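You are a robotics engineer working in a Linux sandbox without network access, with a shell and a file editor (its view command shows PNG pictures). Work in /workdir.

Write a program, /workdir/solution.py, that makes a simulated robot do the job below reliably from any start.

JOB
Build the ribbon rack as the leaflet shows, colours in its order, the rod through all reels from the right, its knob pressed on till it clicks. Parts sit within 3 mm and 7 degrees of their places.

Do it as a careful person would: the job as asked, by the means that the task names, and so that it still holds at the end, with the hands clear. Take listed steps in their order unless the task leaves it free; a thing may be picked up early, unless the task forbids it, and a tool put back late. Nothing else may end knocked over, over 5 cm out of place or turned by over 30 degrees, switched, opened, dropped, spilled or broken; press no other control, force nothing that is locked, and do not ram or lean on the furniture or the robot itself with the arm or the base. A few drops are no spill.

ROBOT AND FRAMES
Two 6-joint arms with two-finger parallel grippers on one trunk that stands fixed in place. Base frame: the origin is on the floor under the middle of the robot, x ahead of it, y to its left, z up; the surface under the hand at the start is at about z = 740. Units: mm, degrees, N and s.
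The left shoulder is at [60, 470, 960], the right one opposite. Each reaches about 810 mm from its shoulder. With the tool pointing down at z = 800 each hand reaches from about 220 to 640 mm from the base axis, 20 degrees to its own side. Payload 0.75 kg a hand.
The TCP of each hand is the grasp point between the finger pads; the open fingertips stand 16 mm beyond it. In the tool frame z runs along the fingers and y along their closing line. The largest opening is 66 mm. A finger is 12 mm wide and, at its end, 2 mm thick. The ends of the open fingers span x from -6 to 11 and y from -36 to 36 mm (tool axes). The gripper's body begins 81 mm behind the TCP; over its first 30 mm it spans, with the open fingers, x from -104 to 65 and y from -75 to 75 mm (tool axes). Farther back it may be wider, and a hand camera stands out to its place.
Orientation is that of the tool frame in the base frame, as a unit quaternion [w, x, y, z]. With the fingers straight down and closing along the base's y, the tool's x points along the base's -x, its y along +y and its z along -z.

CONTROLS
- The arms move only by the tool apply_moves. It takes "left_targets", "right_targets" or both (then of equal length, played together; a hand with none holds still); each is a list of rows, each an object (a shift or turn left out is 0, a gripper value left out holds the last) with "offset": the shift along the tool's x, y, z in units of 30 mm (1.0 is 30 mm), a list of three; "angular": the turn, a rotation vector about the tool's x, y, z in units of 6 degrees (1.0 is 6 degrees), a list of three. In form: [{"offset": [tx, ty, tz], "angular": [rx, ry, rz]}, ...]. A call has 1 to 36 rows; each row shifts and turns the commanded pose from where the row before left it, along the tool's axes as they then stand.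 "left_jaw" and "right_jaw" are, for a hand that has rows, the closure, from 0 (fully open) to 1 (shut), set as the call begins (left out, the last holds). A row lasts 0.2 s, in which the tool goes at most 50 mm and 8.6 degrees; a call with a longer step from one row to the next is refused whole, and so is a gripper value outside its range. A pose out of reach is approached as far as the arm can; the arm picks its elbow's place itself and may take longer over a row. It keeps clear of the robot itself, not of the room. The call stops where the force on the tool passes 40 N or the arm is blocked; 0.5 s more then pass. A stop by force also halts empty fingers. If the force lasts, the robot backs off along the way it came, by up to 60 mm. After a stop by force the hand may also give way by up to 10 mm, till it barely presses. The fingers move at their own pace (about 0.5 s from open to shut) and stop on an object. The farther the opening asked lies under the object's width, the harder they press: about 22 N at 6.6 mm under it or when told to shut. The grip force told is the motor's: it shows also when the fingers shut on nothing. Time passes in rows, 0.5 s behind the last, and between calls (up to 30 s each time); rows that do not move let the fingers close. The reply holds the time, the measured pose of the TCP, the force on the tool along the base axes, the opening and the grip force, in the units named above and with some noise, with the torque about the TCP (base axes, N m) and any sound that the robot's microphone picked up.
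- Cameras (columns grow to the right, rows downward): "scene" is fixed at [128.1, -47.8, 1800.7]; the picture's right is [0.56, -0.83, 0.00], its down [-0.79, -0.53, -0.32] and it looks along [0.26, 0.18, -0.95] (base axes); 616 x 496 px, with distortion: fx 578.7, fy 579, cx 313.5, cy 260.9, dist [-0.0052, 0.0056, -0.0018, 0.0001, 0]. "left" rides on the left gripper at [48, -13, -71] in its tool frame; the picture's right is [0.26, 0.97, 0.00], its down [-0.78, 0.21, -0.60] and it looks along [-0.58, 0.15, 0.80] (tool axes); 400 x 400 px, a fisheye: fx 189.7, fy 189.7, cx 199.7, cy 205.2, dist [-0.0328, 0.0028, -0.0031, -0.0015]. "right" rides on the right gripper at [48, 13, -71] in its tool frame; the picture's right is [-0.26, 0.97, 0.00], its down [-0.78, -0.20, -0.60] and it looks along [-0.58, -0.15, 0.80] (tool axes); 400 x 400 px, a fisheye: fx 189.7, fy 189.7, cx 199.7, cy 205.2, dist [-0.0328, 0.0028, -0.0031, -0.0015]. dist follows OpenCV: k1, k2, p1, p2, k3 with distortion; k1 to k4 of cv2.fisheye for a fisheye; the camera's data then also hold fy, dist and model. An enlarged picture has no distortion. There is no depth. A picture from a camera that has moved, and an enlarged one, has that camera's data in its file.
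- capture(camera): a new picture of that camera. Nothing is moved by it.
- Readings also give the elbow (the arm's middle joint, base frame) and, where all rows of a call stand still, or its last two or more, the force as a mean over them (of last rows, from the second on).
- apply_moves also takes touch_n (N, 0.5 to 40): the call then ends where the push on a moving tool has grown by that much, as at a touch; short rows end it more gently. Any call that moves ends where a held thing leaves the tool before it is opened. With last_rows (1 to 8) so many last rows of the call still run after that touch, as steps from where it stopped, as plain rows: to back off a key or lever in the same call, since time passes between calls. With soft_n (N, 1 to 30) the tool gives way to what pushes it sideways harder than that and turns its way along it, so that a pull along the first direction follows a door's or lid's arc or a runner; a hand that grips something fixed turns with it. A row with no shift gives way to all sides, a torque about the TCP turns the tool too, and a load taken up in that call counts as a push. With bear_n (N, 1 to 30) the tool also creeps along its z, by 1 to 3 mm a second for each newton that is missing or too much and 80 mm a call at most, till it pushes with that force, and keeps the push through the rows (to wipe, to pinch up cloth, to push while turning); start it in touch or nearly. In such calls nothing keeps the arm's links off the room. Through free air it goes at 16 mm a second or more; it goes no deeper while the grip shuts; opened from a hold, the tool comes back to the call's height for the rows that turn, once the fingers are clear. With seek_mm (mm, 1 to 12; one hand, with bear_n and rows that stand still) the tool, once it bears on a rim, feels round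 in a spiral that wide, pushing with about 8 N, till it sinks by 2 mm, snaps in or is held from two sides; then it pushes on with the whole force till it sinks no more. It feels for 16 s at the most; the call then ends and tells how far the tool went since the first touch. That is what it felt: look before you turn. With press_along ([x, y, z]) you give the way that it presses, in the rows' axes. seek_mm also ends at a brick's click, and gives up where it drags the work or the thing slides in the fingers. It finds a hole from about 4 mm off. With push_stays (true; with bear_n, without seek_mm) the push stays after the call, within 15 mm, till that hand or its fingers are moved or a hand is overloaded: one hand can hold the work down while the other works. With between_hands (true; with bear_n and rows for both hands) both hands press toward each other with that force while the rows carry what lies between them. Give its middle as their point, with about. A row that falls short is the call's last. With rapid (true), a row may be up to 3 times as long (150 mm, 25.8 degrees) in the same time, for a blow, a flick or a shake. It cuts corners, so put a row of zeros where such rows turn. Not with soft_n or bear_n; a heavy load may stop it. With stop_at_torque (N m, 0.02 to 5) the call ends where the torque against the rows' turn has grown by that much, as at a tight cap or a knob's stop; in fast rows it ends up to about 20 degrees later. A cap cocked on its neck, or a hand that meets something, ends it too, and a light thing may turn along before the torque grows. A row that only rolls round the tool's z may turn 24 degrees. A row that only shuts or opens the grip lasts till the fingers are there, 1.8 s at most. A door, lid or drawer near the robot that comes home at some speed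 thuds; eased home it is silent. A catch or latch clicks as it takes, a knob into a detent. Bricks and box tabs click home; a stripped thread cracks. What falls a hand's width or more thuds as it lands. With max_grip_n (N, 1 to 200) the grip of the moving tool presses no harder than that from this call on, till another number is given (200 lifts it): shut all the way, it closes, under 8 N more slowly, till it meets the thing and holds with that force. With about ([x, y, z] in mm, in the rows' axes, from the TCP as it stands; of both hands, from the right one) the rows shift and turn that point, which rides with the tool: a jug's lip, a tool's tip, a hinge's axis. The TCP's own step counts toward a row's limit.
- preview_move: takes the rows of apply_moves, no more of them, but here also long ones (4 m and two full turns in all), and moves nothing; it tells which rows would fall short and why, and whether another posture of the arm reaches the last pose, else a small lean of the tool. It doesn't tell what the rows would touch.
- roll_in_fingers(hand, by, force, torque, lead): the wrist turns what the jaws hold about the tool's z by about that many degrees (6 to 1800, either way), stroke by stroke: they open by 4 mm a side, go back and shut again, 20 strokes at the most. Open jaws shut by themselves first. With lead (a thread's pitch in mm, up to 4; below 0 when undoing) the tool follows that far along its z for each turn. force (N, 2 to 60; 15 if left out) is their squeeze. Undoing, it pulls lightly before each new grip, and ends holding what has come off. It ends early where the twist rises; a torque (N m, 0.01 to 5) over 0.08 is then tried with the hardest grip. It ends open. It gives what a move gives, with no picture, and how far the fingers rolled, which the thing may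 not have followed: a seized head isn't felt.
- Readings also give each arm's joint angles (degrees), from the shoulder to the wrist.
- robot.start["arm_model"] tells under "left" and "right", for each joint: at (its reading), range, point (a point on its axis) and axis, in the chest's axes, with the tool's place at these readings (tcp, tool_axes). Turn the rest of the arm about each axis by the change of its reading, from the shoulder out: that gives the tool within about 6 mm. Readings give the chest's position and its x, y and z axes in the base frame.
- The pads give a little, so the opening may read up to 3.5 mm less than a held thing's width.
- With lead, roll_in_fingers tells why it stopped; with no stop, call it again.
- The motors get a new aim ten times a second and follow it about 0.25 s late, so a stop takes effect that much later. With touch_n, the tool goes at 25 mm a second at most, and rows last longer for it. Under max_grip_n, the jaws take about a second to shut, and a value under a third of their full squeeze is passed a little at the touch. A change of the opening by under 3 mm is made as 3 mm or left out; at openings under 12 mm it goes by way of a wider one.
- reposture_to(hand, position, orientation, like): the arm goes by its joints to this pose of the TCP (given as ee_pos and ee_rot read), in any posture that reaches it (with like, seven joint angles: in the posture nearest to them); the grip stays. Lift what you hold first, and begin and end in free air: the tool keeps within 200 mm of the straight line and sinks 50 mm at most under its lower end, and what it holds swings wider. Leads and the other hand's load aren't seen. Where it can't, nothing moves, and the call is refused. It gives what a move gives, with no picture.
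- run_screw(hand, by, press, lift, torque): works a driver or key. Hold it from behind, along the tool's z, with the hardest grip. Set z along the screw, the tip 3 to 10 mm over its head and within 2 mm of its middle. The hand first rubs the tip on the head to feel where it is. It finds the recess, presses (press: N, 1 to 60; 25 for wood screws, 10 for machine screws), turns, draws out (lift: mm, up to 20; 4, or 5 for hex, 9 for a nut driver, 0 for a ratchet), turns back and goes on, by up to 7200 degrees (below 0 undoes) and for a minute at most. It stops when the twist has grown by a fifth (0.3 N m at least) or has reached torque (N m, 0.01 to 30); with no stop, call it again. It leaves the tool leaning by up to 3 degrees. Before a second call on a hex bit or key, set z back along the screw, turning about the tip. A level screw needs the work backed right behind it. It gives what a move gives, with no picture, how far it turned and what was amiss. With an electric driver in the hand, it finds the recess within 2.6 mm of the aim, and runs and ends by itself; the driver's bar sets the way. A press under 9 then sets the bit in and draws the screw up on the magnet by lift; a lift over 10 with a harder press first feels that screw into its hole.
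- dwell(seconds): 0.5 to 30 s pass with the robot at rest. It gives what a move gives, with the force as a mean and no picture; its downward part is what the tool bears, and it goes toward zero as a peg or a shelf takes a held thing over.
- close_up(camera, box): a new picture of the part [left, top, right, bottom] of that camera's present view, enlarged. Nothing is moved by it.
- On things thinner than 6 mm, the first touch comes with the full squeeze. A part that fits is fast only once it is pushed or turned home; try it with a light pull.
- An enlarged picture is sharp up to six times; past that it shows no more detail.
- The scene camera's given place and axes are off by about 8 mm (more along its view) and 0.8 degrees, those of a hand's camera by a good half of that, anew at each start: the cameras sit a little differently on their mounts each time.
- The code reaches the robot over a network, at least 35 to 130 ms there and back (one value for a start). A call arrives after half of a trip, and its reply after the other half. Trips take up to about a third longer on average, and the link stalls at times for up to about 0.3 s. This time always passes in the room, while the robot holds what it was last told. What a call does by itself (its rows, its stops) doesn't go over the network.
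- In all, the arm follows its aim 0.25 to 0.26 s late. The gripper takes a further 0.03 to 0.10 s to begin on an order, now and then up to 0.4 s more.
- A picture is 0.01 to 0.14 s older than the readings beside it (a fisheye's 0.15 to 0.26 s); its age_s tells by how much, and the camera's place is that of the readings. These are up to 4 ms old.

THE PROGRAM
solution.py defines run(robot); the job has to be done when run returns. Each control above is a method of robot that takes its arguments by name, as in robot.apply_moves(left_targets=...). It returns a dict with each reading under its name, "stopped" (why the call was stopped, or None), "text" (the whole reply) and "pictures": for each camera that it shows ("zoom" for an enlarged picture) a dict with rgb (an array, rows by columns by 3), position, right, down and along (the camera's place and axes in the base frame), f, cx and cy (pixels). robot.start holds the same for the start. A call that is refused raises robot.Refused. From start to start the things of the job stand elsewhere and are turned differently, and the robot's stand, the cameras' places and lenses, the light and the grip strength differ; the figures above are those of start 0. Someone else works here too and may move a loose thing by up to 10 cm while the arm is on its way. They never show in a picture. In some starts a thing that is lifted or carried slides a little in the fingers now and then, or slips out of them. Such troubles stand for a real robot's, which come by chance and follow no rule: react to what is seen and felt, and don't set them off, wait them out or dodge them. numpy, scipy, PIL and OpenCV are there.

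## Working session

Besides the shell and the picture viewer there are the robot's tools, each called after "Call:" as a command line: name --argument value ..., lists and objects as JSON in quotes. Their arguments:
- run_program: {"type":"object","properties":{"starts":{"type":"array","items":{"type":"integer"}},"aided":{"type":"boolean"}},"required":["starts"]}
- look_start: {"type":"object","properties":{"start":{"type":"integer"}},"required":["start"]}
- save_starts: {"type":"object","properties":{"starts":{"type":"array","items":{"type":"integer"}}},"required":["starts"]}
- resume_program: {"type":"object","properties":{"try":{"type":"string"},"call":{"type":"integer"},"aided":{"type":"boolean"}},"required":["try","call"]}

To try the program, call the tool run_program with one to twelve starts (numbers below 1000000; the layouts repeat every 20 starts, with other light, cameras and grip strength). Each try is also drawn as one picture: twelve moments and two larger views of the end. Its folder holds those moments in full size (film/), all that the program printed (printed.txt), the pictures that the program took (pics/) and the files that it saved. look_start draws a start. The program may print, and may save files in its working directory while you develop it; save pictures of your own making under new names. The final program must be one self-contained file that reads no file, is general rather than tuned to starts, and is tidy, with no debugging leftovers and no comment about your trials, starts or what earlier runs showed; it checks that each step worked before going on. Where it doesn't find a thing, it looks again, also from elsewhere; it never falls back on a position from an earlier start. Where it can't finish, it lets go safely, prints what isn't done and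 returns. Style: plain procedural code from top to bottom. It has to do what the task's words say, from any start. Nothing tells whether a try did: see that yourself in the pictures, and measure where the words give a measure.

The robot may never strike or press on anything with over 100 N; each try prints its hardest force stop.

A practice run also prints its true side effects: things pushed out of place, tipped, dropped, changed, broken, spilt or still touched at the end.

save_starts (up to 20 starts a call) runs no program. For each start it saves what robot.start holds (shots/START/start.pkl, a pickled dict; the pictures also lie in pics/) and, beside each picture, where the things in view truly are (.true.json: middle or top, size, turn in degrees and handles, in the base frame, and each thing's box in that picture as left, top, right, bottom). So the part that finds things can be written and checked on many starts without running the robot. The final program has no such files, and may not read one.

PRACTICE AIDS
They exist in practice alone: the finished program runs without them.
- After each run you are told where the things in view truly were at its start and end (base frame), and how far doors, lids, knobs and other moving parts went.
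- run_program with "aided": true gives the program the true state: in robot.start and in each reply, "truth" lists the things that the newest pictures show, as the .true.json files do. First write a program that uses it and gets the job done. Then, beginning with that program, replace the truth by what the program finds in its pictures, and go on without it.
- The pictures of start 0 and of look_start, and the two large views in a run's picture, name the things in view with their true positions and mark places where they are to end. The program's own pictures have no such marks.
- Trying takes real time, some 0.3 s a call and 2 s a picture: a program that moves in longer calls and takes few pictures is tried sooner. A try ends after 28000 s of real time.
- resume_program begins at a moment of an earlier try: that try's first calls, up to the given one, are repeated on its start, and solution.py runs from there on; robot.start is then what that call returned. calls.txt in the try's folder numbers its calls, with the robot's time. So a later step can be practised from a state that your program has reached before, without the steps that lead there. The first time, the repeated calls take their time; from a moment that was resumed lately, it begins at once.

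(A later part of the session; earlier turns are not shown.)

View /workdir/dev/v.png

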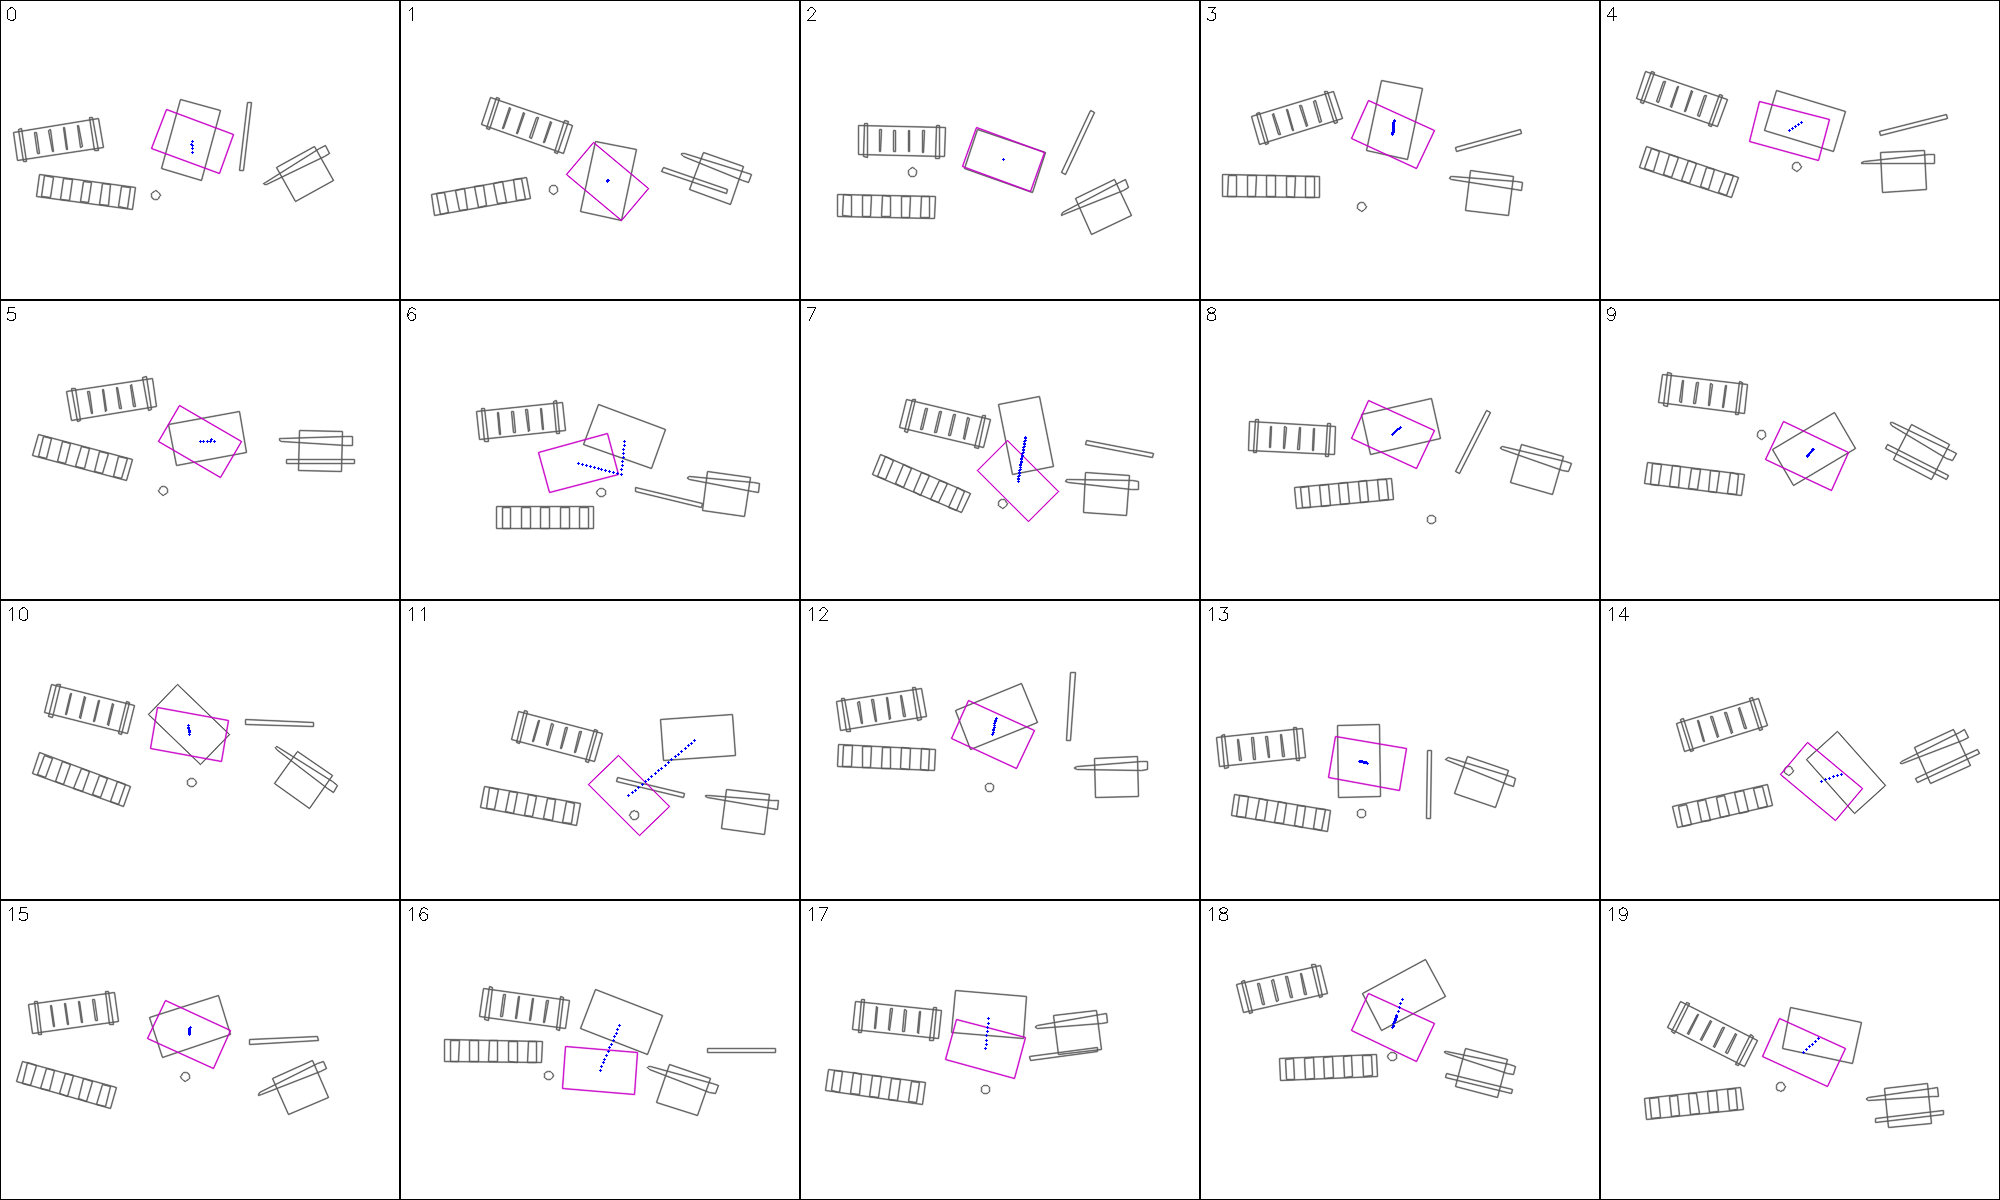

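```bash
cd /workdir; ls; ls dev dev/src; wc -l dev/src/*.py
```

```text
dev
pics
runs
shots
solution.py
start0
dev:
basefits.pkl
basefits2.pkl
build.sh
dims.py
layouts.py
lib.py
m0.png
m1.png
m2.png
m3.png
mont.py
src
t.py
t_arm.py
t_base.py
t_fing.py
t_fing2.py
t_j.py
t_pl.py
t_rr.py
t_site.py
u.py
v.png
v2.png

dev/src:
belief.py
debug.py
fit.py
geo.py
grip.py
move.py
parts.py
room.py
shape.py
site.py
truth.py
x3.py
x4.py
x5.py
x_collect.py
x_collect2.py
x_head.py
  184 dev/src/belief.py
   60 dev/src/debug.py
  183 dev/src/fit.py
  120 dev/src/geo.py
  135 dev/src/grip.py
  207 dev/src/move.py
  150 dev/src/parts.py
   80 dev/src/room.py
   94 dev/src/shape.py
  180 dev/src/site.py
   21 dev/src/truth.py
   75 dev/src/x3.py
   71 dev/src/x4.py
   16 dev/src/x5.py
   67 dev/src/x_collect.py
   57 dev/src/x_collect2.py
   26 dev/src/x_head.py
 1726 total
```

```bash
cd /workdir/dev/src; cat geo.py shape.py parts.py
```

```text
import numpy as np
import cv2
from scipy.spatial import ConvexHull

SIDE = {"left": 1.0, "right": -1.0}
SHOULDER = {hand: np.array([60.0, 470.0 * side, 960.0]) for hand, side in SIDE.items()}
UPPER_ARM = np.array([59.6, 0.0, 300.0])
FOREARM = 300.0
ARM_REACH = np.linalg.norm(UPPER_ARM) + FOREARM
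HAND = 199.7
JOINT_RANGE = np.radians([[-175, 175], [-104, 70], [2, 178], [-175, 175], [-105, 126], [-175, 175]])
EX, EY, EZ = np.eye(3)


def unit(v):
    v = np.asarray(v, float)
    return v / np.linalg.norm(v)


def rot(v):
    """Rotation matrix of a rotation vector (radians)."""
    return cv2.Rodrigues(np.asarray(v, float))[0]


def rotvec(R):
    angle = np.arccos(np.clip((np.trace(R) - 1) / 2, -1, 1))
    if angle > 3.0:
        return cv2.Rodrigues(np.ascontiguousarray(R))[0].ravel()
    v = np.array([R[2, 1] - R[1, 2], R[0, 2] - R[2, 0], R[1, 0] - R[0, 1]]) / 2
    return v if angle < 1e-6 else v * angle / np.sin(angle)


def pose(p=(0, 0, 0), R=None):
    T = np.eye(4)
    T[:3, 3] = p
    if R is not None:
        T[:3, :3] = R
    return T


def turn(axis, degrees):
    return pose(R=rot(np.asarray(axis, float) * np.radians(degrees)))


def shift(x=0.0, y=0.0, z=0.0):
    return pose((x, y, z))


def inv(T):
    return pose(-T[:3, :3].T @ T[:3, 3], T[:3, :3].T)


def apply(T, points):
    return np.asarray(points, float) @ T[:3, :3].T + T[:3, 3]


def small(d):
    """Pose of six numbers: a shift (mm) and a rotation vector (radians)."""
    return pose(d[:3], rot(d[3:]))


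def six(T):
    return np.concatenate([T[:3, 3], rotvec(T[:3, :3])])


def yaw_of(T):
    return np.degrees(np.arctan2(T[1, 0], T[0, 0]))


def wrap(degrees):
    return (degrees + 180) % 360 - 180


def from_quat(q):
    w, x, y, z = unit(q)
    return np.array([[1 - 2 * (y * y + z * z), 2 * (x * y - w * z), 2 * (x * z + w * y)],
                     [2 * (x * y + w * z), 1 - 2 * (x * x + z * z), 2 * (y * z - w * x)],
                     [2 * (x * z - w * y), 2 * (y * z + w * x), 1 - 2 * (x * x + y * y)]])


def to_quat(R):
    v = rotvec(R)
    angle = np.linalg.norm(v)
    return [float(np.cos(angle / 2))] + [float(c) for c in v / max(angle, 1e-9) * np.sin(angle / 2)]


def about_y(a):
    return np.array([[np.cos(a), 0, np.sin(a)], [0, 1, 0], [-np.sin(a), 0, np.cos(a)]])


def about_z(a):
    return np.array([[np.cos(a), -np.sin(a), 0], [np.sin(a), np.cos(a), 0], [0, 0, 1]])


def chain(hand, q):
    """Tool pose at the joint angles q, with a point on each joint's axis and the axes."""
    shoulder = SHOULDER[hand]
    R1 = about_z(q[0]) @ about_y(q[1])
    elbow = shoulder + R1 @ UPPER_ARM
    R2 = R1 @ about_y(q[2])
    wrist = elbow + R2[:, 2] * FOREARM
    R4 = R2 @ about_z(q[3]) @ about_y(q[4])
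    R5 = R4 @ about_z(q[5])
    points = np.array([shoulder, shoulder, elbow, wrist, wrist, wrist])
    axes = np.array([EZ, R1[:, 1], R1[:, 1], R2[:, 2], R4[:, 1], R4[:, 2]])
    return pose(wrist + R5[:, 2] * HAND, R5), points, axes


def joints_for(hand, T):
    """Joint angles (elbow up, wrist bent down) for a tool pose, and the reach left over in mm."""
    w = T[:3, 3] - T[:3, 2] * HAND - SHOULDER[hand]
    upper = np.linalg.norm(UPPER_ARM)
    crook = np.arctan2(UPPER_ARM[0], UPPER_ARM[2])
    d = np.linalg.norm(w)
    bend = np.arccos(np.clip((d * d - upper ** 2 - FOREARM ** 2) / (2 * upper * FOREARM), -1, 1))
    lean = np.arctan2(np.hypot(w[0], w[1]), w[2]) - np.arctan2(FOREARM * np.sin(bend), upper + FOREARM * np.cos(bend))
    q = [np.arctan2(w[1], w[0]), lean - crook, bend + crook]
    W = (about_z(q[0]) @ about_y(q[1] + q[2])).T @ T[:3, :3]
    q += [np.arctan2(W[1, 2], W[0, 2]), np.arccos(np.clip(W[2, 2], -1, 1)), np.arctan2(W[2, 1], -W[2, 0])]
    return np.array(q), ARM_REACH - d


# ---------------------------------------------------------------- shapes of the parts
# A shape holds points along its edges (with their directions), convex solids that hide what is
# behind them, and round sides, whose outline depends on the view.

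def new_shape():
    return {"points": np.zeros((0, 3)), "tangents": np.zeros((0, 3)), "grooves": np.zeros(0, bool),
            "solids": [], "corners": np.zeros((0, 3)), "rounds": []}


def add_line(shape, corners, closed=False, step=3.0, groove=False):
    corners = np.asarray(corners, float)
    if closed:
        corners = np.vstack([corners, corners[:1]])
    for a, b in zip(corners[:-1], corners[1:]):
        n = max(1, int(np.linalg.norm(b - a) / step))
        shape["points"] = np.vstack([shape["points"], a + (b - a) * ((np.arange(n) + 0.5) / n)[:, None]])
        shape["tangents"] = np.vstack([shape["tangents"], np.tile(unit(b - a), (n, 1))])
        shape["grooves"] = np.append(shape["grooves"], [groove] * n)


def ring(x, y, z, radius, n=32):
    a = np.arange(n) * 2 * np.pi / n
    return np.column_stack([np.full(n, x), y + radius * np.cos(a), z + radius * np.sin(a)])


def add_ring(shape, x, y, z, radius, n=32):
    add_line(shape, ring(x, y, z, radius / np.cos(np.pi / n), n), closed=True, step=99)


def add_solid(shape, corners):
    planes = np.unique(ConvexHull(corners).equations.round(5), axis=0)
    centre = np.mean(corners, axis=0)
    shape["corners"] = np.vstack([shape["corners"], corners])
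    shape["solids"].append((planes, centre, np.linalg.norm(np.asarray(corners) - centre, axis=1).max()))


def box_corners(xs, ys, zs):
    return np.array([[x, y, z] for x in xs for y in ys for z in zs], float)


def level_frame(xs, ys, z):
    return [[xs[0], ys[0], z], [xs[1], ys[0], z], [xs[1], ys[1], z], [xs[0], ys[1], z]]


def add_box(shape, xs, ys, zs, foot=False, step=3.0):
    add_solid(shape, box_corners(xs, ys, zs))
    add_line(shape, level_frame(xs, ys, zs[1]), True, step)
    if foot:
        add_line(shape, level_frame(xs, ys, zs[0]), True, step)
    for x in xs:
        for y in ys:
            add_line(shape, [[x, y, zs[0]], [x, y, zs[1]]], step=step)


def add_round(shape, x0, x1, r0, r1=None):
    r1 = r0 if r1 is None else r1
    shape["rounds"].append((x0, x1, r0, r1))
    add_solid(shape, np.vstack([ring(x0, 0, 0, r0, 16), ring(x1, 0, 0, r1, 16)]))


def outline(shape, eye):
    """Edge points, directions and groove marks of a shape as seen from eye (in the shape's frame)."""
    points, tangents, grooves = [shape["points"]], [shape["tangents"]], [shape["grooves"]]
    for x0, x1, r0, r1 in shape["rounds"]:
        slope = (r1 - r0) / (x1 - x0)
        cosine = (r0 + slope * (eye[0] - x0)) / max(np.hypot(eye[1], eye[2]), 1e-6)
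        if abs(cosine) < 0.98:
            n = max(2, int(abs(x1 - x0) / 2.5))
            t = ((np.arange(n) + 0.5) / n)[:, None]
            for a in np.arctan2(eye[2], eye[1]) + np.array([-1, 1]) * np.arccos(cosine):
                p, q = np.array([[x, r * np.cos(a), r * np.sin(a)] for x, r in ((x0, r0), (x1, r1))])
                points.append(p + (q - p) * t)
                tangents.append(np.tile(unit(q - p), (n, 1)))
                grooves.append(np.zeros(n, bool))
    return np.vstack(points), np.vstack(tangents), np.concatenate(grooves)


def hidden(points, eye, solids, grown=-0.25):
    """Which points are hidden from eye by the solids, each grown by so many mm."""
    rays = points - eye
    lengths = np.linalg.norm(rays, axis=1)
    result = np.zeros(len(points), bool)
    for planes, centre, radius in solids:
        along = rays @ (centre - eye) / lengths
        near = np.flatnonzero((np.sum((centre - eye) ** 2) - along ** 2 < (radius + abs(grown)) ** 2) & ~result)
        if len(near):
            rate = rays[near] @ planes[:, :3].T
            t = (grown - planes[:, :3] @ eye - planes[:, 3]) / np.where(np.abs(rate) < 1e-9, 1e-9, rate)
            first = np.where(rate <= -1e-9, t, 0).max(axis=1)
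            last = np.where(rate > -1e-9, t, 1).min(axis=1)
            result[near] = first < last
    return result


# The rack's frame: origin under the middle of the base, x to the right, y to the back, z up.
# Every part has the same axes as it has in the finished rack.

TABLE = 740.0
BASE_TOP = 18.0
SLOT_FLOOR = 8.0
END_X = (-80.0, 80.0)
DIVIDER_X = (-46.5, -15.5, 15.5, 46.5)
BAY_X = {"red": -62.0, "yellow": -31.0, "green": 0.0, "blue": 31.0, "purple": 62.0}
ROD_Y = 10.0
HOLE_Z = 44.5
REEL_Z = 48.8
NOTCH_Y = -32.0
NOTCH_Z = 64.0
ROD_LENGTH = 184.0
PINCH = np.array([3.2, 0.0, 11.0])


def base_shape():
    shape = new_shape()
    slots = sorted([(x, 4.87, -46.8, 46.8) for x in END_X] + [(x, 2.3, -20.9, 40.9) for x in DIVIDER_X])
    add_solid(shape, box_corners((-99.6, 99.6), (-57.6, 57.6), (0, SLOT_FLOOR)))
    add_line(shape, level_frame((-100, 100), (-58, 58), BASE_TOP - 1), True)
    add_line(shape, level_frame((-99.6, 99.6), (-57.6, 57.6), 0), True)
    walls = [-100] + [x + k * half for x, half, _, _ in slots for k in (-1, 1)] + [100]
    for xs in zip(walls[::2], walls[1::2]):
        add_solid(shape, box_corners(xs, (-58, 58), (0, BASE_TOP - 1)))
    for x, half, front, back in slots:
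        add_line(shape, level_frame((x - half, x + half), (front, back), BASE_TOP - 1), True)
        for ys in ((-58, front), (back, 58)):
            add_solid(shape, box_corners((x - half - 1, x + half + 1), ys, (0, BASE_TOP - 1)))
            for side in (x - half - 0.6, x + half + 0.6):
                add_line(shape, [[side, ys[0] + 1, BASE_TOP], [side, ys[1] - 1, BASE_TOP]], groove=True)
    for x in BAY_X.values():
        for y in (ROD_Y - 18, ROD_Y + 18):
            add_box(shape, (x - 12.2, x + 12.2), (y - 3, y + 3), (BASE_TOP - 1, 23.5))
    return shape


def plate_shape(half, profile, pieces, hole_y):
    shape = new_shape()
    for x in (-half, half):
        add_line(shape, [(x, y, z) for y, z in profile], True, 2.0)
        add_ring(shape, x, hole_y, HOLE_Z, 4.85, 12)
    for piece in pieces:
        add_solid(shape, [(x, y, z) for x in (-half, half) for y, z in piece])
    for y, z in profile:
        if z == 0 or len(pieces) > 1:
            add_line(shape, [(-half, y, z), (half, y, z)], step=1.3)
    return shape


def end_shape():
    back = [(46, 0), (46, 62), (41, 72), (32, 76), (-23.5, 76), (-25.5, 74)]
    notch = [(-25.5, NOTCH_Z), (-38.5, NOTCH_Z)]
    horn = [(-38.5, 74), (-40.5, 76), (-46, 76), (-46, 0)]
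    pieces = [back + [(-25.5, 0)], notch + [(-46, 0), (46, 0)], horn + [(-38.5, 0)]]
    return plate_shape(4.5, back + notch + horn, pieces, ROD_Y)


def divider_shape():
    profile = [(-30, 0), (30, 0)] + [(30 * np.cos(a), 49.4 + 23.7 * np.sin(a)) for a in np.linspace(0, np.pi, 17)]
    return plate_shape(2.0, profile, [profile], 0.0)


def reel_shape():
    shape = new_shape()
    add_round(shape, -10.3, 10.3, 27.5)
    for k in (-1, 1):
        add_round(shape, 10.3 * k, 12 * k, 29)
        for x, radius, n in ((12, 29, 64), (10.3, 29, 64), (12, 20.9, 40), (12, 11, 24), (12, 6.35, 12)):
            add_ring(shape, k * x, 0, 0, radius, n)
    return shape


def rod_shape():
    """The origin is where the shaft meets the head; the tip points along -x."""
    shape = new_shape()
    add_round(shape, 6 - ROD_LENGTH, 0, 4)
    add_round(shape, -ROD_LENGTH, 6 - ROD_LENGTH, 1.6, 4)
    add_round(shape, 0.3, 17.6, 12)
    for x, radius, n in ((-ROD_LENGTH, 1.6, 8), (0.3, 11.7, 32), (17.6, 11.7, 32)):
        add_ring(shape, x, 0, 0, radius, n)
    return shape


def knob_shape():
    """The hole opens along +x."""
    shape = new_shape()
    add_round(shape, -8.8, 9.5, 12)
    add_round(shape, -10, -8.8, 10.8, 12)
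    for x, radius in ((-10, 10.8), (-8.8, 12), (9.5, 12)):
        add_ring(shape, x, 0, 0, radius, 40)
    return shape


def bar_shape():
    shape = new_shape()
    add_box(shape, (-94.8, 94.8), (-5.8, 5.8), (-5.8, 5.8), foot=True, step=2.0)
    return shape


def stand_shape():
    shape = new_shape()
    add_box(shape, (-120, 120), (-40, 40), (0, 6), foot=True)
    for xs in ((-120, -105), (-95, -62.8), (-57.2, -22.8), (-17.2, 17.2), (22.8, 57.2), (62.8, 95), (105, 120)):
        add_box(shape, xs, (-40, 40), (6, 18.5))
    return shape


def cradle_shape():
    shape = new_shape()
    add_box(shape, (-135, 135), (-30, 30), (0, 5.5), foot=True)
    for ys in ((-23, -15), (15, 23)):
        add_box(shape, (-130, 130), ys, (5.5, 12.8))
    return shape


def rest_shape():
    shape = new_shape()
    add_box(shape, (-60, 60), (-55, 55), (0, 4), foot=True)
    for xs in ((-55, -45), (45, 55)):
        add_box(shape, xs, (-55, 55), (4, 15.7))
    return shape


def finger_shape(width):
    """Both fingers in the tool's frame, at an opening."""
    shape = new_shape()
    for k in (-1, 1):
        near, far, outer, near_root, far_root, outer_root = np.array([
            [8.45, 0.2, 16.1], [-1.95, 0.2, 16.1], [8.45, 1.1, 16.1],
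            [18.75, 6.1, -40], [-21.6, 5.5, -40], [18.75, 28.2, -40]]) * [1, k, 1] + [0, k * width / 2, 0]
        for edge in ((near, far), (near, near_root), (far, far_root), (outer, outer_root)):
            add_line(shape, edge, step=2.0)
        add_solid(shape, [near, far, outer, near_root, far_root, outer_root,
                          far + outer - near, far_root + outer_root - near_root])
        add_solid(shape, box_corners((-30, 26), k * (width / 2 + np.array([6.5, 33])), (-80, -41)))
    return shape


SHAPES = {"base": base_shape(), "end": end_shape(), "divider": divider_shape(), "reel": reel_shape(),
          "rod": rod_shape(), "knob": knob_shape(), "bar": bar_shape(), "stand": stand_shape(),
          "cradle": cradle_shape(), "rest": rest_shape()}


def shape_of(name):
    return SHAPES[name.split()[0]]
```

```bash
cd /workdir/dev/src; cat fit.py belief.py
```

```text
# ---------------------------------------------------------------- fitting shapes to pictures

def camera_pose(picture):
    U, _, V = np.linalg.svd(np.array([picture["right"], picture["down"], picture["along"]]).T)
    return pose(picture["position"], U @ V)


def project(lens, points):
    """Pixels of points given in the camera's frame."""
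    points = np.asarray(points, float)
    if lens.get("model") == "fisheye":
        r = np.hypot(points[..., 0], points[..., 1]) + 1e-9
        t = np.arctan2(r, points[..., 2])
        k = lens["dist"]
        scale = t * (1 + k[0] * t ** 2 + k[1] * t ** 4 + k[2] * t ** 6 + k[3] * t ** 8) / r
    else:
        scale = 1 / np.maximum(points[..., 2], 1e-3)
    return points[..., :2] * (scale * lens["f"])[..., None] + [lens["cx"], lens["cy"]]


def prepare(picture):
    """A picture with the slopes of its brightness and of its two colour differences."""
    view = {k: picture[k] for k in ("rgb", "f", "cx", "cy", "model", "dist") if k in picture}
    rgb = picture["rgb"].astype(np.float32)
    logs = np.log(cv2.GaussianBlur(rgb, (0, 0), 0.8) + 0.25 * np.median(rgb) + 4)
    red, green, blue = cv2.split(logs)
    layers = cv2.merge([(red + green + blue) / 3, 1.3 * (red - green), 0.9 * ((red + green) / 2 - blue)])
    view["dx"] = cv2.Sobel(layers, cv2.CV_32F, 1, 0, scale=1 / 8)
    view["dy"] = cv2.Sobel(layers, cv2.CV_32F, 0, 1, scale=1 / 8)
    view["light"] = layers[..., 0].copy()
    view["grain"] = max(float(np.median(np.linalg.norm(view["dx"], axis=2))), 0.002)
    return view


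def sample(image, pixels):
    pixels = pixels.astype(np.float32)
    return cv2.remap(image, pixels[..., 0], pixels[..., 1], cv2.INTER_LINEAR, borderMode=cv2.BORDER_REPLICATE)


def in_picture(view, pixels, margin=3):
    height, width = view["rgb"].shape[:2]
    return np.all((pixels > margin) & (pixels < np.array([width, height]) - 1 - margin), axis=-1)


def visible_edges(view, shape, T, others):
    """The edge points of a shape at T (camera frame) that show, given other (shape, pose, margin)s."""
    eye = inv(T)[:3, 3]
    points, tangents, grooves = outline(shape, eye)
    seen = apply(T, points)
    keep = (seen[:, 2] > 15) & in_picture(view, project(view, seen))
    keep[keep] = ~hidden(points[keep], eye, shape["solids"])
    for other, place, margin in others:
        back = inv(place)
        keep[keep] = ~hidden(apply(back, seen[keep]), back[:3, 3], other["solids"], margin)
    return points[keep], tangents[keep], grooves[keep]


def linearise(view, T, points, tangents):
    """Pixels of edge points, the edges' normals there, and the pixels' change with the shape's six numbers."""
    seen = apply(T, points)
    pixels = project(view, seen)
    by_axis = np.stack([project(view, seen + 0.01 * T[:3, k]) - pixels for k in range(3)], axis=2) * 100
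    along = np.einsum("nij,nj->ni", by_axis, tangents)
    normals = along[:, ::-1] * [1, -1] / (np.linalg.norm(along, axis=1, keepdims=True) + 1e-9)
    return pixels, normals, np.concatenate([by_axis, np.cross(points[:, None, :], by_axis)], axis=2)


def edge_candidates(view, pixels, normals, grooves, reach):
    """Offsets along each normal of the four strongest edges (or dark lines) nearby, and their strengths."""
    steps = np.arange(-reach - 1, reach + 1.01, 0.5)
    across = normals[:, ::-1] * [1, -1]
    at = pixels[:, None, :] + steps[None, :, None] * normals[:, None, :]
    lanes = [at + k * across[:, None, :] for k in (-1.5, 0, 1.5)]
    dx, dy = (sum(sample(view[name], lane) for lane in lanes) / 3 for name in ("dx", "dy"))
    response = np.linalg.norm(dx * normals[:, None, :1] + dy * normals[:, None, 1:], axis=2)
    response -= np.linalg.norm(dx * across[:, None, :1] + dy * across[:, None, 1:], axis=2)
    if grooves.any():
        line, side = at[grooves], 2.0 * normals[grooves][:, None, :]
        left, middle, right = (sample(view["light"], line + k * side) for k in (-1, 0, 1))
        response[grooves] = ((left + right) / 2 - middle - 0.25 * np.abs(left - right)) / 2
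    before, here, after = response[:, :-2], response[:, 1:-1], response[:, 2:]
    peaks = np.where((here > before) & (here >= after), here, 0)
    offsets = steps[1:-1] + 0.25 * (before - after) / np.minimum(before - 2 * here + after, -1e-9)
    best = np.argsort(-peaks, axis=1)[:, :4]
    excess = np.maximum(np.take_along_axis(peaks, best, 1) - 1.2 * view["grain"], 0)
    return np.clip(np.take_along_axis(offsets, best, 1), -reach - 2, reach + 2), excess / (excess + 0.02)


def edge_maps(view, blur):
    """For eight directions, how near each pixel is to an edge with that normal."""
    if ("maps", blur) not in view:
        maps = []
        for a in np.arange(8) * np.pi / 8:
            c, s = np.float32(np.cos(a)), np.float32(np.sin(a))
            response = np.linalg.norm(view["dx"] * c + view["dy"] * s, axis=2)
            response -= np.linalg.norm(view["dy"] * c - view["dx"] * s, axis=2) + 1.5 * view["grain"]
            response = np.maximum(response, 0)
            response = cv2.dilate(response / (response + np.float32(0.025)), np.ones((blur | 1, blur | 1), np.uint8))
            maps.append(cv2.GaussianBlur(response, (0, 0), blur / 2))
        view["maps", blur] = np.array(maps)
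    return view["maps", blur]


def search_pose(sights, spread):
    """The few changes of pose within the spread (a covariance) that lay most edge points on edges."""
    rng = np.random.default_rng(0)
    root = np.linalg.cholesky(spread)
    picked = []
    for view, pixels, normals, change in sights:
        some = rng.permutation(len(pixels))[:250]
        bins = np.round(np.arctan2(normals[some, 1], normals[some, 0]) * 8 / np.pi).astype(int) % 8
        picked.append((view, pixels[some], bins, change[some] @ root))
    moves = np.vstack([change.reshape(-1, 6) for _, _, _, change in picked])
    power, ways = np.linalg.eigh(2 * moves.T @ moves / len(moves))
    sizes = np.sqrt(np.maximum(power, 1e-9))
    if sizes.max() < 1.5:
        return [np.zeros(6)]
    tries = 1.25 * rng.standard_normal((3000, 6)) * np.minimum(1, sizes / 4) @ ways.T
    for blur in (7, 5, 3, 3):
        score = np.zeros(len(tries))
        for view, pixels, bins, change in picked:
            maps = edge_maps(view, blur)
            at = np.rint(pixels[:, :, None] + change @ tries.T).astype(int)
            score += maps[bins[:, None], np.clip(at[:, 1], 0, maps.shape[1] - 1),
                          np.clip(at[:, 0], 0, maps.shape[2] - 1)].sum(axis=0)
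        score = score / (len(moves) / 2) - 0.002 * np.sum(tries ** 2, axis=1)
        ranked, kept = tries[np.argsort(-score)[:400]], []
        while len(ranked) and len(kept) < 12:
            kept.append(ranked[0])
            ranked = ranked[np.linalg.norm((ranked - ranked[0]) @ ways * sizes, axis=1) > 1.5 * blur]
        jitter = rng.standard_normal((len(kept), 120, 6)) * np.minimum(0.6, 0.45 * blur / sizes) @ ways.T
        tries = np.vstack([kept, (np.array(kept)[:, None, :] + jitter).reshape(-1, 6)])
    return [root @ k for k in kept[:3]]


def refine_pose(views, shape, T0, spread, others, start):
    """Pulls a shape onto the edges in the pictures. The pose is T0 @ small(change), in the camera's frame."""
    change, stiffness = start.copy(), np.linalg.inv(spread)
    for reach, widths in ((6, (3.0, 2.2, 1.6, 1.2)), (3, (1.2, 0.9, 0.7, 0.6, 0.6))):
        T = T0 @ small(change)
        rows, offsets, strengths = [], [], []
        for view in views:
            points, tangents, grooves = visible_edges(view, shape, T, others)
            if len(points):
                pixels, normals, by_pose = linearise(view, T, points, tangents)
                found = edge_candidates(view, pixels, normals, grooves, reach)
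                rows.append(np.einsum("ni,nij->nj", normals, by_pose))
                offsets.append(found[0])
                strengths.append(found[1])
        if sum(len(r) for r in rows) < 12:
            return None
        rows, offsets, strengths = np.vstack(rows), np.vstack(offsets), np.vstack(strengths)
        step = np.zeros(6)
        for width in widths:
            misses = offsets - (rows @ step)[:, None]
            shares = strengths * np.exp(-0.5 * (misses / width) ** 2)
            total = shares.sum(axis=1)
            weights = total / (total + 0.15) / (EDGE_NOISE ** 2 * max(1, len(rows) / 150))
            targets = (shares * offsets).sum(axis=1) / (total + 1e-12)
            info = rows.T @ (rows * weights[:, None])
            step = np.linalg.solve(info + stiffness, rows.T @ (weights * targets) - stiffness @ change)
        change = six(small(change) @ small(step))
    match = (strengths * np.exp(-0.5 * (offsets - (rows @ step)[:, None]) ** 2)).max(axis=1)
    return {"pose": T0 @ small(change), "change": change, "info": info, "count": len(rows),
            "match": float(match.mean()), "odd": float(change @ stiffness @ change)}


def fit_shape(views, shape, T0, spread, others=()):
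    """Best pose of a shape near T0 (camera frame) in pictures taken from one place, or None."""
    sights = []
    for view in views:
        points, tangents, _ = visible_edges(view, shape, T0, others)
        if len(points):
            sights.append((view,) + linearise(view, T0, points, tangents))
    if sum(len(s[1]) for s in sights) < 12:
        return None
    fits = [refine_pose(views, shape, T0, spread, others, start) for start in search_pose(sights, spread)]
    return max((f for f in fits if f), key=lambda f: f["match"] - 0.002 * f["odd"], default=None)


EDGE_NOISE = 1.0


# ---------------------------------------------------------------- what is known, and how well
# One Kalman filter holds the poses of the things, of the cameras on their mounts, and the errors of
# the joints' readings. Each entry has six numbers and hangs on a parent (None: the room).

def spread_of(mm, degrees):
    return np.diag(np.concatenate([np.ones(3) * mm, np.ones(3) * np.radians(degrees)]) ** 2)


def seen_from(T):
    """Turns six numbers of a small move in an outer frame into those in the frame T."""
    R, p = T[:3, :3], T[:3, 3]
    return np.block([[R.T, R.T @ np.cross(p, np.eye(3))], [np.zeros((3, 3)), R.T]])


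def upright_spread(T, across, up, tip, spin):
    """Spread of a pose T, given across and along the room's vertical (mm and degrees)."""
    A = seen_from(pose(R=T[:3, :3]))
    return A @ spread_of([across, across, up], [tip, tip, spin]) @ A.T


def believe(w, name, value, spread, parent=None):
    if name not in w["rows"]:
        w["rows"][name] = np.arange(6) + len(w["cov"])
        w["cov"] = np.pad(w["cov"], (0, 6))
    rows = w["rows"][name]
    w["cov"][rows, :] = w["cov"][:, rows] = 0
    w["value"][name], w["parent"][name] = value, parent
    loosen(w, name, spread)


def loosen(w, name, spread):
    w["cov"][np.ix_(w["rows"][name], w["rows"][name])] += spread


def nudged(value, change):
    return value + change if value.ndim == 1 else value @ small(change)


def where(w, name):
    """The pose in the room of a thing, a camera or a hand's tool."""
    if name is None:
        return np.eye(4)
    if name in SIDE:
        return chain(name, w["joints"][name] + w["value"][name + " joints"])[0] @ w["value"][name]
    return where(w, w["parent"][name]) @ w["value"][name]


def between(w, a, b):
    return inv(where(w, a)) @ where(w, b)


def lineage(w, name):
    if name is None:
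        return []
    return [name, name + " joints"] if name in SIDE else [name] + lineage(w, w["parent"][name])


def sensitivity(w, a, b):
    """How the pose of b, seen from a, changes with the filter's numbers."""
    back = between(w, b, a)
    J = np.zeros((6, len(w["cov"])))
    for name in set(lineage(w, a)) ^ set(lineage(w, b)):
        value = w["value"][name]
        for row, step in zip(w["rows"][name], np.eye(6) * 1e-4):
            w["value"][name] = nudged(value, step)
            J[:, row] = six(back @ between(w, a, b)) / 1e-4
        w["value"][name] = value
    return J


def doubt(w, a, b):
    J = sensitivity(w, a, b)
    return J @ w["cov"] @ J.T


def absorb(w, J, spread, fit):
    """Takes a fitted pose into the filter."""
    gain = w["cov"] @ J.T @ np.linalg.inv(spread)
    change = gain @ fit["change"]
    w["cov"] -= gain @ (spread - np.linalg.inv(np.linalg.inv(spread) + fit["info"])) @ gain.T
    w["cov"] = (w["cov"] + w["cov"].T) / 2
    for name, rows in w["rows"].items():
        w["value"][name] = nudged(w["value"][name], change[rows])


def hang(w, name, parent, value, spread):
    believe(w, name, value, spread, parent)
    if name not in w["things"]:
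        w["things"].append(name)


ARM_SLACK = spread_of(1.0, 0.3)
FIT_ERROR = spread_of(0.15, 0.1)


def take_reading(w, hand, T):
    """Notes a tool's pose as read. The arm's remaining error is forgotten as the arm moves on."""
    moved = six(inv(w["read"].get(hand, T)) @ T)
    w["read"][hand], w["joints"][hand] = T, joints_for(hand, T)[0]
    kept = np.exp(-np.linalg.norm(moved[:3]) / 200 - np.linalg.norm(moved[3:]) / 0.8)
    rows = w["rows"][hand]
    w["cov"][rows, :] *= kept
    w["cov"][:, rows] *= kept
    w["value"][hand] = small(kept * six(w["value"][hand]))
    loosen(w, hand, (1 - kept ** 2) * ARM_SLACK)


def take_reply(w, reply):
    w["reply"] = reply
    for hand in SIDE:
        take_reading(w, hand, pose(reply[hand + "_ee_pos"], from_quat(reply[hand + "_ee_rot"])))


def new_world(robot):
    start = robot.start
    w = {"robot": robot, "rows": {}, "value": {}, "parent": {}, "cov": np.zeros((0, 0)), "things": [],
         "read": {}, "joints": {}, "aim": {}, "mount": {}, "lens": start["pictures"], "calibrated": [], "done": []}
    believe(w, "scene camera", camera_pose(start["pictures"]["scene"]), spread_of([4, 4, 8], 0.5))
    for hand in SIDE:
        believe(w, hand, np.eye(4), ARM_SLACK)
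        believe(w, hand + " joints", np.zeros(6), np.diag(np.radians([0.7, 0.7, 0.8, 2.5, 2.2, 4.5]) ** 2))
    take_reply(w, start)
    for hand in SIDE:
        w["mount"][hand] = inv(w["read"][hand]) @ camera_pose(start["pictures"][hand])
        believe(w, hand + " camera", w["mount"][hand], spread_of([3.5, 3.5, 5], 0.4), hand)
    return w


# ---------------------------------------------------------------- looking

def opening(w, hand):
    return w["reply"][hand + "_grip_width"]


def corners_of(w, name):
    return apply(where(w, name), shape_of(name)["corners"])


def snap(w, camera, points, margin=0.06):
    """An enlarged picture that covers the points, as far as the camera sees them."""
    lens = w["lens"][camera]
    seen = apply(inv(where(w, camera + " camera")), points)
    slopes = np.clip(seen[:, :2] / np.maximum(seen[:, 2:], 10), -1.1, 1.1)
    height, width = lens["rgb"].shape[:2]
    half = (slopes.max(axis=0) - slopes.min(axis=0)) / 2 + margin
    half = max(half[0] / width, half[1] / height, 0.09 / lens["f"]) * np.array([width, height])
    middle = (slopes.max(axis=0) + slopes.min(axis=0)) / 2
    window = np.clip(middle + half * np.array([[-1, -1], [1, -1], [1, 1], [-1, 1]]), -1.15, 1.15)
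    a, b, c, d = project(lens, np.column_stack([window, np.ones(4)]))
    left, top = np.clip([max(a[0], d[0]), max(a[1], b[1])], 0, [width - 30, height - 30])
    right, bottom = np.clip([min(b[0], c[0]), min(c[1], d[1])], [left + 24, top + 24], [width, height])
    reply = w["robot"].close_up(camera=camera, box=[int(left), int(top), int(right), int(bottom)])
    picture = reply["pictures"]["zoom"]
    if camera in SIDE:
        w["mount"][camera] = w["mount"][camera] @ small(0.1 * six(inv(w["read"][camera] @ w["mount"][camera]) @ camera_pose(picture)))
        take_reading(w, camera, camera_pose(picture) @ inv(w["mount"][camera]))
    return prepare(picture)


def screens(w, camera, but):
    """All that may stand between a camera and a thing."""
    back = inv(where(w, camera + " camera"))
    found = [(shape_of(name), back @ where(w, name), 0.4) for name in w["things"] if name != but]
    return found + [(finger_shape(opening(w, hand)), back @ where(w, hand), 0.8) for hand in SIDE if hand != but]


def match(w, camera, views, name, extra=0.0):
    """Fits a thing, or a hand's fingers, to pictures just taken; extra widens the search."""
    J = sensitivity(w, camera + " camera", name)
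    spread = J @ w["cov"] @ J.T + FIT_ERROR + extra
    shape = finger_shape(opening(w, name)) if name in SIDE else shape_of(name)
    fit = fit_shape(views, shape, between(w, camera + " camera", name), spread, screens(w, camera, name))
    return fit and dict(fit, J=J, spread=spread)


def observe(w, camera, views, name, least=0.35):
    """Updates the filter from what pictures just taken show of a thing. Tells whether it was there."""
    fit = match(w, camera, views, name)
    if fit is None or fit["match"] < least:
        return False
    absorb(w, fit["J"], fit["spread"], fit)
    return True
```

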